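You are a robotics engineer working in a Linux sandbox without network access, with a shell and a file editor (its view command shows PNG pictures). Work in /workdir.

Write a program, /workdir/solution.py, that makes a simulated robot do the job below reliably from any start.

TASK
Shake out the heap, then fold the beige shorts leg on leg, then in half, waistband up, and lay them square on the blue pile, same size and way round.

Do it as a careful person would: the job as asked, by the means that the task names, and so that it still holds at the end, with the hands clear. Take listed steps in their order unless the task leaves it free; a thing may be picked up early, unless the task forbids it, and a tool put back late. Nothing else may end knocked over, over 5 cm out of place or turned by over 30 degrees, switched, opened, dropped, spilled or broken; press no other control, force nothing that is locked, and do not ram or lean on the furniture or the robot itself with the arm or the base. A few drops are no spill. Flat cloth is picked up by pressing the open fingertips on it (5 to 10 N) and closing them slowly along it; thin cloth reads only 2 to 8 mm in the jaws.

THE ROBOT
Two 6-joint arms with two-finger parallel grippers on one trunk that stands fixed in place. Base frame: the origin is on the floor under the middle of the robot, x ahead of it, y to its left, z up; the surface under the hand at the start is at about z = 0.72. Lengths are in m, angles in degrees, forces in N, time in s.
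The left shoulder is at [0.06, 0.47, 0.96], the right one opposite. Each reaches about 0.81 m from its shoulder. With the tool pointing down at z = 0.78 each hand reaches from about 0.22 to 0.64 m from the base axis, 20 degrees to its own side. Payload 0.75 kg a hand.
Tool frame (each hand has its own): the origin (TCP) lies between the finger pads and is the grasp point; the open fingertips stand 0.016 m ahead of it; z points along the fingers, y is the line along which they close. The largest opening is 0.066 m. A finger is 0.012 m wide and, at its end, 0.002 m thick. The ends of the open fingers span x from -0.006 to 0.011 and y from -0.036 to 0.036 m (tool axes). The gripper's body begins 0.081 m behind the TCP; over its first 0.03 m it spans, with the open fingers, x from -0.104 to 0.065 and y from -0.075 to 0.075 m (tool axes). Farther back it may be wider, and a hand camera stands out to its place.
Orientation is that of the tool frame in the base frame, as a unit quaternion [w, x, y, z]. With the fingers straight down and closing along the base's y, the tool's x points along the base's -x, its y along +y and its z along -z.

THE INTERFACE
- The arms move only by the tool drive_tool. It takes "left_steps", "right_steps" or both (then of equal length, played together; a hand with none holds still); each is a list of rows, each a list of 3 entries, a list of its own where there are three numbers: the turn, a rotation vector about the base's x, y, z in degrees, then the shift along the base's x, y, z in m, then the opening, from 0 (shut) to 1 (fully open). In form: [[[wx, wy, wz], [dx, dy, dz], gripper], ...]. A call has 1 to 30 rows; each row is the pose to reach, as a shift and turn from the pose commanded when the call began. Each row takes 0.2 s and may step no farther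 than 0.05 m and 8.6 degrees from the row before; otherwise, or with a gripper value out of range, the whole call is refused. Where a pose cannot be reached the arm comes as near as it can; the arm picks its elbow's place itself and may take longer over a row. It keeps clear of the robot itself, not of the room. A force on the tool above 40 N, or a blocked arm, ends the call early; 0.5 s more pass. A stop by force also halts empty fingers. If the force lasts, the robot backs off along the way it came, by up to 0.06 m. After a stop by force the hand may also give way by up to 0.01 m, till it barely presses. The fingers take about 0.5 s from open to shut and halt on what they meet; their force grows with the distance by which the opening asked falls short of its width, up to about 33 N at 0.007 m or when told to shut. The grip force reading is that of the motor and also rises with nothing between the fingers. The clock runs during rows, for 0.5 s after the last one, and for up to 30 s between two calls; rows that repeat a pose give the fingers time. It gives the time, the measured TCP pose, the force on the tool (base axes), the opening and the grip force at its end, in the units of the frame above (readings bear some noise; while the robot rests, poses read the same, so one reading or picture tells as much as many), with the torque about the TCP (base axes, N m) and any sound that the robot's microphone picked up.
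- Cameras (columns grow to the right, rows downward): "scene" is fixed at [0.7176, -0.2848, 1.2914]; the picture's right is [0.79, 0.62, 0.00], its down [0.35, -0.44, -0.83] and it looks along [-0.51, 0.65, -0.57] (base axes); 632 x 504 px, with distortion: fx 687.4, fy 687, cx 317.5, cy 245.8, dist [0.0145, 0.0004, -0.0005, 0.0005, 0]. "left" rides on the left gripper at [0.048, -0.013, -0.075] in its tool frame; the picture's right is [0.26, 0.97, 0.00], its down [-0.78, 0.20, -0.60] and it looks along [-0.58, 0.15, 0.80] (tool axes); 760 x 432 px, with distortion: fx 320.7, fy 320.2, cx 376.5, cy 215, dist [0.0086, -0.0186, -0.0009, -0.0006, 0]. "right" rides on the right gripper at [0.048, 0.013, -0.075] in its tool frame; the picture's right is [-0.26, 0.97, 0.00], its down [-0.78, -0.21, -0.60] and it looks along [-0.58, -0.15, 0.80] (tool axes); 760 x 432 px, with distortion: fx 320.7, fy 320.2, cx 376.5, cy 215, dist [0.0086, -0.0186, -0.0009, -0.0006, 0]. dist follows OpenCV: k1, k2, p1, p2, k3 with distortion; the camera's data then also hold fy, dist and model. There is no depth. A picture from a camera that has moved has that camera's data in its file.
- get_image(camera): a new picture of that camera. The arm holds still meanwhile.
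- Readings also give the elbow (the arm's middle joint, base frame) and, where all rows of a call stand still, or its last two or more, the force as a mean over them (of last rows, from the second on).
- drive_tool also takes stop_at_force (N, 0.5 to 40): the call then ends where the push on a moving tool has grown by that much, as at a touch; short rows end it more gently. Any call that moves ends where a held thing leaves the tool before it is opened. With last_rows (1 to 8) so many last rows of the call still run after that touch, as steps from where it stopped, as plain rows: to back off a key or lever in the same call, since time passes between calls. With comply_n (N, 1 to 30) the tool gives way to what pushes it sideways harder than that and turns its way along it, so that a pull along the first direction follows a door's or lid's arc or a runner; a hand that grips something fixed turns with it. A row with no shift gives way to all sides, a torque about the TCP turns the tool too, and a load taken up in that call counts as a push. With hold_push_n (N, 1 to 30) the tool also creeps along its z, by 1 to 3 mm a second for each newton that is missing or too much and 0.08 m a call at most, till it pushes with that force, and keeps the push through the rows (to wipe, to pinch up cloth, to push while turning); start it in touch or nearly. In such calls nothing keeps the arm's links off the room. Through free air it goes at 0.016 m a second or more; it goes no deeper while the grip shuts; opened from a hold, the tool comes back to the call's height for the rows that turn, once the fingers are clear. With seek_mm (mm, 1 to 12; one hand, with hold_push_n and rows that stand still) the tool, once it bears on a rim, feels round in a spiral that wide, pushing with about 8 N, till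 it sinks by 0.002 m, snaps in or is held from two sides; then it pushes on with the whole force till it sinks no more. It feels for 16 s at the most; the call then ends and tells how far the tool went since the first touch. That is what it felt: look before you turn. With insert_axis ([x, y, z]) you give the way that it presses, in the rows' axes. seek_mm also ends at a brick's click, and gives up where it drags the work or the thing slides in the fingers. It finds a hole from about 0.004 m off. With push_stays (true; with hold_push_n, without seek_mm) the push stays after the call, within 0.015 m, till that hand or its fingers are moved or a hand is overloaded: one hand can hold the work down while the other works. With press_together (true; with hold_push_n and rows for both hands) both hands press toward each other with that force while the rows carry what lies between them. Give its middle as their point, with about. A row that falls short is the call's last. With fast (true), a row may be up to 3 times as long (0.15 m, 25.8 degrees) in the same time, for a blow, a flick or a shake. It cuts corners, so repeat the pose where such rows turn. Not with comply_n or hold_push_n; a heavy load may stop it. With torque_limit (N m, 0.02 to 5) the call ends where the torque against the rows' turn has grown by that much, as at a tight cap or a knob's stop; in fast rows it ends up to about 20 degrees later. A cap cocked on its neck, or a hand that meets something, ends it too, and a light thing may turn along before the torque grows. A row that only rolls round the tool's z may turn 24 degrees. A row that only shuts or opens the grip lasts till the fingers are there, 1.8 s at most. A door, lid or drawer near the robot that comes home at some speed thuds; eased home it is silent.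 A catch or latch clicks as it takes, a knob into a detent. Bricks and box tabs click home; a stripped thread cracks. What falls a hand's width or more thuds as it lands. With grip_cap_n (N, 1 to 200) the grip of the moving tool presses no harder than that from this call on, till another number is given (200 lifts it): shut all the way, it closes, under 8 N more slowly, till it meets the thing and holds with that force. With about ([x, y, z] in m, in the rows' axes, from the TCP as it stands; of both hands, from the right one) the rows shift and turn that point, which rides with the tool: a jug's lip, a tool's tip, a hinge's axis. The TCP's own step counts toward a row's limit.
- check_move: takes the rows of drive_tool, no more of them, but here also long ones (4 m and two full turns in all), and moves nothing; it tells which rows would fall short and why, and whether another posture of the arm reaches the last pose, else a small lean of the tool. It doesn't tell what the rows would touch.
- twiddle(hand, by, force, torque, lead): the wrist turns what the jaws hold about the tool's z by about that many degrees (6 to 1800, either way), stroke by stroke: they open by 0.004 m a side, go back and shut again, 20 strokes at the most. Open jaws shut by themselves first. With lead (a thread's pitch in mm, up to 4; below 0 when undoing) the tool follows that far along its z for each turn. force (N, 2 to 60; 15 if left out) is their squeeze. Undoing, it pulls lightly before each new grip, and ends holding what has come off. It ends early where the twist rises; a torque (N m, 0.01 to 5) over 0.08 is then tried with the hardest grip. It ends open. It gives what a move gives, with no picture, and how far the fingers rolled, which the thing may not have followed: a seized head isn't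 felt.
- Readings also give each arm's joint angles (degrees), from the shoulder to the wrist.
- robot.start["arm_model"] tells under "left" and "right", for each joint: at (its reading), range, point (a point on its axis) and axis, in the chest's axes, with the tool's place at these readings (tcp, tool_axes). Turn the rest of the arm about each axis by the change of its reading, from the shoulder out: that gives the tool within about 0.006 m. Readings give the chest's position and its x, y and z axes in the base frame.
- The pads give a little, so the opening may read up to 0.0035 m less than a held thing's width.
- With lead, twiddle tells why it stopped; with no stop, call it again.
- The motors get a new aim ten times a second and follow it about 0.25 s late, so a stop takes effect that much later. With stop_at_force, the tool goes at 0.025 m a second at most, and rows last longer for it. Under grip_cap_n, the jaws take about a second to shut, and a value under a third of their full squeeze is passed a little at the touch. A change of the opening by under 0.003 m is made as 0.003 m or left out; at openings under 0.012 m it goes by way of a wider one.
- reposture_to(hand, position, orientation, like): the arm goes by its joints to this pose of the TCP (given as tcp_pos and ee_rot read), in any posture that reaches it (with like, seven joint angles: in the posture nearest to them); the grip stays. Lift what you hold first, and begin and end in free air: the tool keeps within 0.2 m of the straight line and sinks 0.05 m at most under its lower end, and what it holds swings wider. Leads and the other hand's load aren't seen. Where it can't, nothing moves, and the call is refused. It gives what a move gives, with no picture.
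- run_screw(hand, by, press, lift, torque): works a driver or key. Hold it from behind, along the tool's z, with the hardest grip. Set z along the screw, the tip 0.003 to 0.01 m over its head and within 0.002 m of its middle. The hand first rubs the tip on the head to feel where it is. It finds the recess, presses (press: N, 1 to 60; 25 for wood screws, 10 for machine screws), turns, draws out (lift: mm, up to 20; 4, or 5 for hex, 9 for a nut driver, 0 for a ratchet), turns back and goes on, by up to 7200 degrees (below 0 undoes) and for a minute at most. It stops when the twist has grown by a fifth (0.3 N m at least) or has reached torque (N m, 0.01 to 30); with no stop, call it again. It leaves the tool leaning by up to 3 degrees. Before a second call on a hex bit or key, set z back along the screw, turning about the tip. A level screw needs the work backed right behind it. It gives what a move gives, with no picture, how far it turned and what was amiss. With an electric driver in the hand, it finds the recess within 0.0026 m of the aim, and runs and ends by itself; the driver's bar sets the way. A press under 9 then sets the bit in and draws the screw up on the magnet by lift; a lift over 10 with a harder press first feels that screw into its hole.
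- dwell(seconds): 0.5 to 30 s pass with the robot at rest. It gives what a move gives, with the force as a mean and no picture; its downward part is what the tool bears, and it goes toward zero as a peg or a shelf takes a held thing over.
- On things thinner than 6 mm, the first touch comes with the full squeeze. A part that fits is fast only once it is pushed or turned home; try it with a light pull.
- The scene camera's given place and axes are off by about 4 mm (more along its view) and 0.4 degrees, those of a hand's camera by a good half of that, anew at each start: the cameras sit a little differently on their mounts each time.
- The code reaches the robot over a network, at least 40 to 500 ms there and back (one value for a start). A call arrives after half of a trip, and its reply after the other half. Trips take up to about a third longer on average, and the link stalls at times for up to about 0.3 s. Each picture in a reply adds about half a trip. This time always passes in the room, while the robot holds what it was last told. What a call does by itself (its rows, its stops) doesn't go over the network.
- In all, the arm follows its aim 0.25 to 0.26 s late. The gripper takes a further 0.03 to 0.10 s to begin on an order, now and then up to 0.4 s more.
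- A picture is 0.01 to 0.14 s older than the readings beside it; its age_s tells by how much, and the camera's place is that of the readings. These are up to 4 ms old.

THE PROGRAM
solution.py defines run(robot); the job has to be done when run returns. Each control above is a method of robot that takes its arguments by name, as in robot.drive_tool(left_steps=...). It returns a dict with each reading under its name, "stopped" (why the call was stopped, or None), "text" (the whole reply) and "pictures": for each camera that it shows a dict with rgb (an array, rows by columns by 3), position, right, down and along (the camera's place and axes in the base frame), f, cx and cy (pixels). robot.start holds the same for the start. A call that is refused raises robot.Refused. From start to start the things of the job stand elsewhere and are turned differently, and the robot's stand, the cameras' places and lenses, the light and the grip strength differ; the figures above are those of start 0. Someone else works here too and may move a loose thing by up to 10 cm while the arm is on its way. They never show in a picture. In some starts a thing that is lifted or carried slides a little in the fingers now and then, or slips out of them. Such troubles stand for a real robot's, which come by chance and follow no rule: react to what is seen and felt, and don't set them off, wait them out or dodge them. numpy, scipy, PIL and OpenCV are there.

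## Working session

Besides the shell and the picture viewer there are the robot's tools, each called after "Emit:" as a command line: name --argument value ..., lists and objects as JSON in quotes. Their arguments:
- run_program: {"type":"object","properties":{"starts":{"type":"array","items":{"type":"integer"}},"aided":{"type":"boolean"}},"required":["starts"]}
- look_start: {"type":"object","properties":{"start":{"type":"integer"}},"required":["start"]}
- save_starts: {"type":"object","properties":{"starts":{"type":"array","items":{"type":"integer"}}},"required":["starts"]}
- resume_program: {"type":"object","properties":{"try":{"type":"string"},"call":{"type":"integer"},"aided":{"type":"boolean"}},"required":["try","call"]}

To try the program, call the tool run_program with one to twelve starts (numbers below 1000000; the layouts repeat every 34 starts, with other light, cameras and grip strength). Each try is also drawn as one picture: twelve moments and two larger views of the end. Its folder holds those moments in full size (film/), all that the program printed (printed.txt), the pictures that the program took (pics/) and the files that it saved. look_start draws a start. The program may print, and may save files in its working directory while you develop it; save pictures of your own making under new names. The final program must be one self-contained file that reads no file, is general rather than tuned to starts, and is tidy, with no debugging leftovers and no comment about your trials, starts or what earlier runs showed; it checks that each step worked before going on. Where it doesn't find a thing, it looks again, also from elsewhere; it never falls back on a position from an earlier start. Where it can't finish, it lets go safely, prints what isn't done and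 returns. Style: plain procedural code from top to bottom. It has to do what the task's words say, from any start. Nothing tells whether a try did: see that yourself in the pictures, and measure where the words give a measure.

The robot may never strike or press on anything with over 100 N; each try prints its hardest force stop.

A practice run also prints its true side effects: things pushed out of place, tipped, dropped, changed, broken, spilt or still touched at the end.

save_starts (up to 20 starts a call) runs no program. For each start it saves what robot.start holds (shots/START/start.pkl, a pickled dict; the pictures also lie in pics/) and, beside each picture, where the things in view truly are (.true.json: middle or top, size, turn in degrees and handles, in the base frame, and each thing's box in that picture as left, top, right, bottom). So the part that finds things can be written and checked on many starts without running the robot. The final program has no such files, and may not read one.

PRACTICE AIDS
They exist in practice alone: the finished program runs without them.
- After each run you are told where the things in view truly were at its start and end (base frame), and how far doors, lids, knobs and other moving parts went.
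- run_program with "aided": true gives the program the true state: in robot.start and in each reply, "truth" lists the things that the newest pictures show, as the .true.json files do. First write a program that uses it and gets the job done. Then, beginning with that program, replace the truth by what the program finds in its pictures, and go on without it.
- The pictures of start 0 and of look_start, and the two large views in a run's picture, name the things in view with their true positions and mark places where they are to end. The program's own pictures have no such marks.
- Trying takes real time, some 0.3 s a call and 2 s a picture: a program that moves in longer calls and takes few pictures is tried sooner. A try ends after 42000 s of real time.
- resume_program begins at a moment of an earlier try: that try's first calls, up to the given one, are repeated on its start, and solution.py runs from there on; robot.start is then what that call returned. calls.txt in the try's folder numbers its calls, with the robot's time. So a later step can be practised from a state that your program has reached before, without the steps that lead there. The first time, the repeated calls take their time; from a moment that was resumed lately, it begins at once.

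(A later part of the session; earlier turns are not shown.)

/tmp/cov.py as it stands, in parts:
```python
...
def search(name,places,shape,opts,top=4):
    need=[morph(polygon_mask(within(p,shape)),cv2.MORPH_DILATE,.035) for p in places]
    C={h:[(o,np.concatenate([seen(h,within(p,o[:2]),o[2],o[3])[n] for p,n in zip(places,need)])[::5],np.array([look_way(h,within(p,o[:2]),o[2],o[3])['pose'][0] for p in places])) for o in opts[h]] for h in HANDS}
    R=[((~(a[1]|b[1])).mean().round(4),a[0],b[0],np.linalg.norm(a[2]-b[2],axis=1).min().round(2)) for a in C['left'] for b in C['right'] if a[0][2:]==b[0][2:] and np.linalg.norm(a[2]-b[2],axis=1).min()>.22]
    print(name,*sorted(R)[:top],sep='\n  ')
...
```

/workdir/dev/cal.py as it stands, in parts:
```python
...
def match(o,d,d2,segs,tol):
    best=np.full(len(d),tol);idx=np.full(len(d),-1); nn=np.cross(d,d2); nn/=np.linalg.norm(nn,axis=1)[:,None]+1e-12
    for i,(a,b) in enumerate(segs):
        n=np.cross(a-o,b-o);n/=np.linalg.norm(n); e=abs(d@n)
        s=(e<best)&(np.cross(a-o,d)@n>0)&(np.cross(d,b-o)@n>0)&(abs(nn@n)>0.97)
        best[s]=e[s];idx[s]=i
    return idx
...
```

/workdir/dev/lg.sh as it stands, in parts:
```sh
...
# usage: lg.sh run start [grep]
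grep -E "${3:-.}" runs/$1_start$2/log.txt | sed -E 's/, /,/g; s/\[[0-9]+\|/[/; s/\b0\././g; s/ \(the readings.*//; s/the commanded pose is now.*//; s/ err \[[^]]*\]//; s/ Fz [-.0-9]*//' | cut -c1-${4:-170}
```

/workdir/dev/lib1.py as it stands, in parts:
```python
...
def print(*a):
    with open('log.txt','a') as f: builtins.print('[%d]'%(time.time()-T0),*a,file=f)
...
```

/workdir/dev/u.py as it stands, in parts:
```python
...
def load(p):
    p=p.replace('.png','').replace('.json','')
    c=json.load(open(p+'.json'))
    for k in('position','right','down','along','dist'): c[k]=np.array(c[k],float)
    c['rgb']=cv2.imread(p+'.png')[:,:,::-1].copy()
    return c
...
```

View /workdir/tmp/a.png

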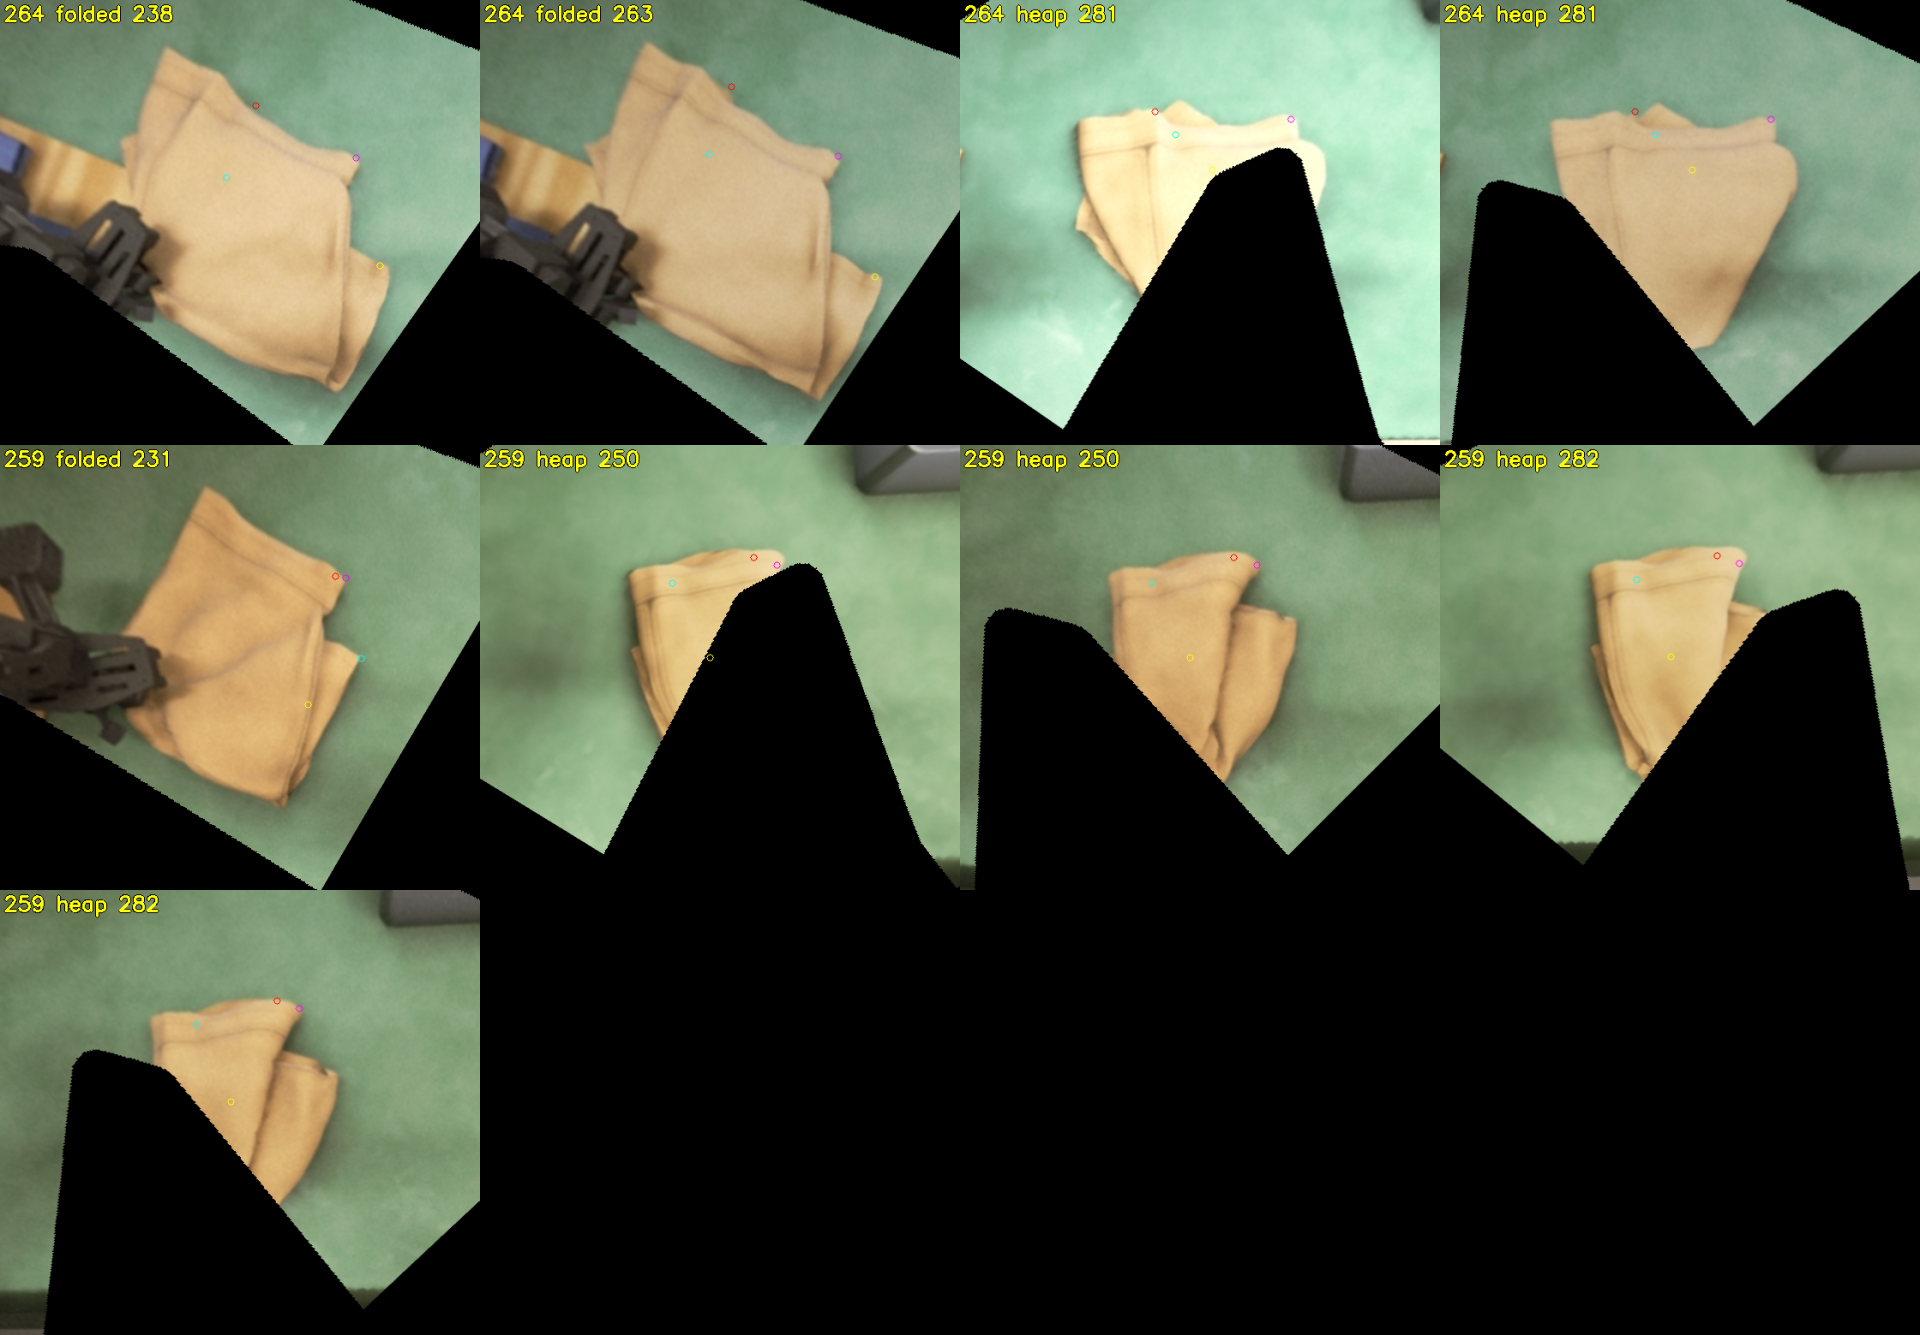

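```bash
cd /workdir/dev; cat > t_rb.py <<'EOF'
import re,glob,sys,pickle,numpy as np
rows=[]
for d in sorted(sum((glob.glob('/workdir/runs/%s_start*'%r) for r in sys.argv[1].split(',')),[])):
    try: L=open(d+'/log.txt').read().split('\n'); P=pickle.load(open(d+'/log.pkl','rb'))
    except Exception: continue
    cur=None
    for l in L:
        m=re.match(r'\[\d+\|([\d.]+)\] (\w+) ?(.*)',l)
        if not m: continue
        t,k,r=float(m[1]),m[2],m[3]
        if k=='doubled': cur=dict(d=d.split('/')[-1],L=[],R=[],t=t,b=None,tr=re.search(r'true (.*)',r))
        if cur is None: continue
        if k=='bites': cur['b']=r
        if k in('shut','lift'):
            w=float(re.search(r' w (\S+)',r)[1]); cur['L' if r.startswith('left') else 'R'].append(w)
        if k=='folded' and cur['R']:
            e=min((e for e in P if e['tag']=='folded'),key=lambda e:abs(e['t']-t)); c=np.array(e['truth']['beige shorts']['own_corners'])[:,:2]
            cur.update(hem=np.linalg.norm(c[0]-c[1]),W=np.linalg.norm(c[2]-c[3])); rows.append(cur); cur=None
for c in sorted(rows,key=lambda c:c['R'][-1]):
    T=np.array(eval(c['tr'][1])) if c['tr'] else np.zeros((5,2))
    print(c['d'].replace('_start',':').ljust(8),'L %.1f'%c['L'][-1],'R',c['R'],re.findall(r'\((-?\d+, \d+)\)',c['b'] or ''),'hem %.0f W %.0f'%(c['hem']*1000,c['W']*1000),'before hem y',(T[:2,1]*1000).round().astype(int),'W y',(T[2:4,1]*1000).round().astype(int))
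EOF
python3 t_rb.py 023,024,025,026,027,028,029,030 | cut -c1-150
```

```text
023:45   L 6.0 R [4.4, 4.8] ['18, 20', '18, 36'] hem 33 W 88 before hem y [286 267] W y [196 218]
025:123  L 9.9 R [4.5, 4.8] ['-6, 16', '30, 36'] hem 50 W 76 before hem y [216 275] W y [171 144]
026:72   L 6.1 R [5.3, 4.9] ['-23, 28', '9, 40'] hem 208 W 30 before hem y [284 254] W y [177 179]
026:153  L 8.1 R [4.9, 5.2] ['-17, 28', '15, 40'] hem 42 W 31 before hem y [244 280] W y [174 172]
030:248  L 4.9 R [6.8, 5.3] ['-18, 16', '14, 32'] hem 53 W 23 before hem y [265 237] W y [182 192]
025:115  L 5.5 R [8.6, 5.5] ['-19, 24', '13, 40'] hem 54 W 30 before hem y [257 206] W y [155 189]
023:51   L 5.3 R [4.0, 4.0, 6.3, 5.7] ['-28, 32', '24, 40'] hem 60 W 40 before hem y [264 256] W y [160 208]
026:90   L 6.9 R [6.0, 5.7] ['-20, 32', '12, 40'] hem 59 W 19 before hem y [273 262] W y [177 188]
030:253  L 5.1 R [5.7, 5.7] ['-22, 8', '10, 32'] hem 37 W 24 before hem y [157 249] W y [168 190]
028:224  L 5.0 R [5.9, 5.9] ['-20, 16', '12, 36'] hem 41 W 29 before hem y [210 284] W y [180 191]
029:12   L 5.7 R [6.5, 5.9] ['-18, 20', '14, 36'] hem 51 W 11 before hem y [274 258] W y [170 186]
026:55   L 5.2 R [3.6, 3.9, 6.0, 6.0] ['-29, 20', '13, 36'] hem 93 W 15 before hem y [294 240] W y [183 199]
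027:181  L 5.5 R [7.2, 6.0] ['-25, 12', '17, 32'] hem 66 W 25 before hem y [287 264] W y [166 186]
027:202  L 6.6 R [3.6, 3.9, 6.3, 6.0] ['-11, 16', '23, 40'] hem 77 W 35 before hem y [271 166] W y [124 183]
028:226  L 6.3 R [6.6, 6.0] ['-31, 20', '9, 36'] hem 49 W 19 before hem y [267 261] W y [176 194]
029:17   L 5.0 R [6.0, 6.0] ['-24, 24', '16, 36'] hem 40 W 28 before hem y [232 251] W y [173 191]
030:252  L 6.9 R [6.3, 6.1] ['-2, 12', '24, 36'] hem 56 W 7 before hem y [274 256] W y [186 187]
025:131  L 6.4 R [6.2, 6.2] ['0, 20', '16, 36'] hem 49 W 12 before hem y [253 250] W y [200 197]
026:88   L 5.1 R [6.2, 6.2] ['-22, 20', '10, 36'] hem 41 W 15 before hem y [269 254] W y [191 185]
027:189  L 6.2 R [7.0, 4.6, 7.6, 6.2] ['-12, 16', '12, 32'] hem 49 W 28 before hem y [279 232] W y [187 181]
028:221  L 7.4 R [6.4, 6.2] ['-14, 20', '28, 40'] hem 58 W 32 before hem y [236 232] W y [196 176]
030:247  L 6.5 R [6.9, 6.2] ['-23, 20', '19, 40'] hem 47 W 13 before hem y [270 246] W y [168 163]
025:35   L 7.8 R [8.7, 6.3] ['-1, 16', '15, 36'] hem 45 W 16 before hem y [255 267] W y [194 197]
030:262  L 5.7 R [6.3, 6.3] ['-11, 20', '23, 44'] hem 40 W 17 before hem y [255 272] W y [179 195]
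030:259  L 6.2 R [6.8, 6.4] ['-53, 8', '23, 32'] hem 82 W 12 before hem y [186 270] W y [177 184]
023:43   L 6.0 R [7.0, 6.5] ['-23, 24', '9, 36'] hem 40 W 36 before hem y [247 270] W y [176 179]
028:205  L 6.2 R [7.7, 6.5] ['-4, 12', '22, 36'] hem 44 W 15 before hem y [259 280] W y [171 191]
028:206  L 4.7 R [3.9, 4.2, 6.0, 6.5] ['-29, 24', '11, 36'] hem 101 W 30 before hem y [177 287] W y [171 172]
028:207  L 5.6 R [7.1, 6.5] ['-18, 20', '24, 40'] hem 70 W 15 before hem y [179 260] W y [182 188]
030:242  L 5.5 R [8.7, 6.6] ['0, 20', '26, 44'] hem 38 W 8 before hem y [262 252] W y [171 185]
030:240  L 4.8 R [10.4, 11.1, 7.8, 6.7] ['-31, 28', '9, 32'] hem 43 W 18 before hem y [279 260] W y [159 183]
029:8    L 7.6 R [7.6, 6.8] ['-13, 16', '21, 40'] hem 60 W 11 before hem y [257 239] W y [176 177]
027:188  L 9.0 R [6.4, 6.9] ['-10, 20', '24, 40'] hem 33 W 21 before hem y [260 265] W y [180 185]
030:271  L 5.0 R [7.7, 6.9] ['-23, 12', '9, 32'] hem 44 W 12 before hem y [276 277] W y [167 185]
023:39   L 5.0 R [7.0, 7.0] ['-27, 28', '45, 28'] hem 145 W 56 before hem y [192 247] W y [173 155]
023:47   L 5.9 R [7.4, 7.0] ['16, 12', '26, 40'] hem 23 W 68 before hem y [276 270] W y [165 209]
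026:165  L 5.5 R [7.0, 7.0] ['-28, 24', '24, 44'] hem 18 W 21 before hem y [266 265] W y [170 193]
026:46   L 6.7 R [7.8, 7.0] ['-24, 28', '18, 44'] hem 280 W 216 before hem y [258 174] W y [179 185]
028:204  L 7.3 R [7.6, 7.0] ['10, 12', '18, 36'] hem 84 W 29 before hem y [145 250] W y [187 196]
028:206  L 5.5 R [8.8, 10.4, 8.8, 7.0] ['-25, 28', '15, 40'] hem 72 W 25 before hem y [262 243] W y [195 162]
025:50   L 7.2 R [7.2, 7.2] ['-21, 24', '11, 36'] hem 43 W 11 before hem y [258 251] W y [186 192]
027:193  L 6.7 R [7.7, 7.2] ['-1, 16', '25, 36'] hem 42 W 24 before hem y [263 289] W y [190 179]
029:2    L 5.7 R [8.1, 7.3] ['-28, 32', '12, 44'] hem 55 W 38 before hem y [215 272] W y [170 194]
027:195  L 5.9 R [7.4, 7.4] ['-14, 12', '20, 36'] hem 50 W 8 before hem y [258 262] W y [181 192]
029:6    L 5.5 R [7.8, 7.4] ['-35, 8', '15, 32'] hem 143 W 29 before hem y [175 270] W y [179 184]
027:198  L 7.3 R [7.9, 7.6] ['-1, 16', '25, 40'] hem 35 W 15 before hem y [261 282] W y [188 189]
027:200  L 5.8 R [7.2, 7.6] ['-12, 16', '12, 36'] hem 46 W 12 before hem y [281 288] W y [169 185]
028:233  L 5.8 R [7.9, 7.6] ['-14, 12', '10, 32'] hem 27 W 37 before hem y [257 251] W y [158 198]
030:243  L 5.7 R [8.0, 7.6] ['-34, 32', '14, 36'] hem 34 W 2 before hem y [262 260] W y [180 177]
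023:67   L 7.7 R [8.0, 7.7] ['21, 4', '41, 40'] hem 29 W 63 before hem y [247 280] W y [181 210]
025:119  L 6.0 R [7.8, 7.7] ['-14, 24', '18, 36'] hem 51 W 74 before hem y [237 258] W y [155 199]
025:34   L 6.3 R [8.5, 8.1] ['17, 16', '27, 44'] hem 53 W 41 before hem y [225 225] W y [185 192]
029:5    L 8.8 R [3.8, 4.0, 5.3, 4.4, 7.8, 8.2] ['-36, 24', '12, 36'] hem 176 W 178 before hem y [232  94] W y [112 174]
028:211  L 6.0 R [8.1, 8.4] ['-11, 16', '23, 40'] hem 87 W 20 before hem y [177 275] W y [170 190]
028:217  L 6.1 R [8.3, 8.5] ['-22, 20', '20, 40'] hem 36 W 15 before hem y [265 275] W y [177 196]
028:221  L 6.9 R [8.7, 8.5] ['-26, 24', '14, 32'] hem 27 W 43 before hem y [268 271] W y [160 189]
025:38   L 7.4 R [3.0, 3.4, 8.9, 8.6] ['3, 24', '99, 44'] hem 67 W 52 before hem y [219 306] W y [184 187]
029:5    L 6.9 R [8.8, 9.0] ['-36, 28', '12, 36'] hem 86 W 44 before hem y [255 202] W y [208 157]
030:264  L 4.9 R [8.8, 9.0] ['-21, 20', '21, 36'] hem 207 W 132 before hem y [248 271] W y [172 187]
030:254  L 6.2 R [9.1, 9.1] ['-21, 16', '11, 36'] hem 58 W 39 before hem y [256 274] W y [180 189]
```

```bash
cd /workdir/dev; cat t_fan4.py; for s in 0 3 7 9 13 15; do echo == $s; grep -E '\] (FORCED|EXP|PASS)' ../runs/029_start$s/log.txt | sed -E 's/^\[[0-9]+\|([0-9]+)\.[0-9]\]/\1/; s/EXP [LR] //; s/fan//' | tr '\n' ';' | cut -c1-900; echo; done
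```

```text
from t_base import *
ims=[]
for s in map(int,sys.argv[2].split(',')):
    d='/workdir/runs/%s_start%d'%(sys.argv[1],s); L=runlog(int(sys.argv[1]),s); st=pickle.load(open(d+'/state.pkl','rb')); S.update(st); n=0
    for j,e in enumerate(L):
        if e['tag']=='fan3' and n<8:
            n+=1
            W=[settle(V(e))]; im=rgbmap(W,.728); t=e['truth']['beige shorts']
            for p,col in zip(t['own_corners']+[t['neck']],[(0,0,255),(0,0,255),(255,0,0),(255,0,0),(255,0,255)]): cv2.circle(im,cp(p),7,col,2)
            ims.append(lab(pic(im,.18,.72,-.2,.42),'%d %.0f %s'%(s,e['t'],(e.get('exp') or ('',('',)))[1][0])))
    ims+=[ims[-1]*0]*(8-n)
print(len(ims)); mont(ims,'/workdir/tmp/a.png',8,245)
== 0
26 PASS 0;141 FORCED R;141 PASS 1;171 -80 3 none ;174 -80 16 none ;192 -125 3 none ;195 -125 16 none ;213 -35 3 none ;216 -35 16 none ;235 10 3 none ;238 10 16 none ;256 55 3 none ;259 55 16 none ;278 100 3 none ;281 100 16 none ;299 145 3 none ;302 145 16 none ;318 PASS 2;399 PASS 3;536 PASS 4;

== 3
27 PASS 0;160 FORCED L;160 PASS 1;194 -80 3 none ;197 -80 16 good 4.7;222 -125 3 none ;225 -125 16 none ;234 PASS 2;337 PASS 3;461 PASS 4;548 PASS 5;

== 7
25 PASS 0;138 FORCED L;138 PASS 1;168 -80 3 none ;171 -80 16 none ;190 -125 3 none ;193 -125 16 none ;211 -35 3 false 6.8;214 -35 16 none ;233 10 3 none ;236 10 16 false 5.1;254 55 3 none ;257 55 16 false 6.2;276 100 3 none ;279 100 16 none ;298 145 3 none ;301 145 16 none ;316 PASS 2;401 PASS 3;529 PASS 4;

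== 9
29 PASS 0;130 FORCED L;130 PASS 1;165 -80 3 none ;168 -80 16 false 4.7;194 -125 3 none ;197 -125 16 none ;217 -35 3 none ;221 -35 16 none ;241 10 3 none ;244 10 16 none ;264 55 3 none ;268 55 16 false 4.9;288 100 3 false 4.6;291 100 16 false 5.3;311 145 3 false 5.3;315 145 16 false 5.3;331 PASS 2;419 PASS 3;572 PASS 4;

== 13
28 PASS 0;155 FORCED R;155 PASS 1;186 -80 3 none ;190 -80 16 none ;214 -125 3 none ;217 -125 16 good 2.7;236 -35 3 none ;240 -35 16 none ;258 10 3 none ;262 10 16 none ;281 55 3 none ;284 55 16 none ;303 100 3 none ;306 100 16 none ;325 145 3 none ;328 145 16 none ;354 -125 3 none ;357 -125 16 none ;374 PASS 2;462 PASS 3;545 PASS 4;

== 15
28 PASS 0;120 FORCED R;120 PASS 1;152 -80 3 good 4.3;177 -125 3 good 4.3;196 -35 3 good 5.6;215 10 3 good 5.0;234 55 3 good 2.3;253 100 3 good 3.2;272 145 3 none ;275 145 16 none ;294 100 3 none ;298 100 16 none ;314 PASS 2;423 PASS 3;516 PASS 4;
```

```bash
cd /workdir/dev; python3 t_fan4.py 029 0,3,7,9,13,15
```

```text
48
```

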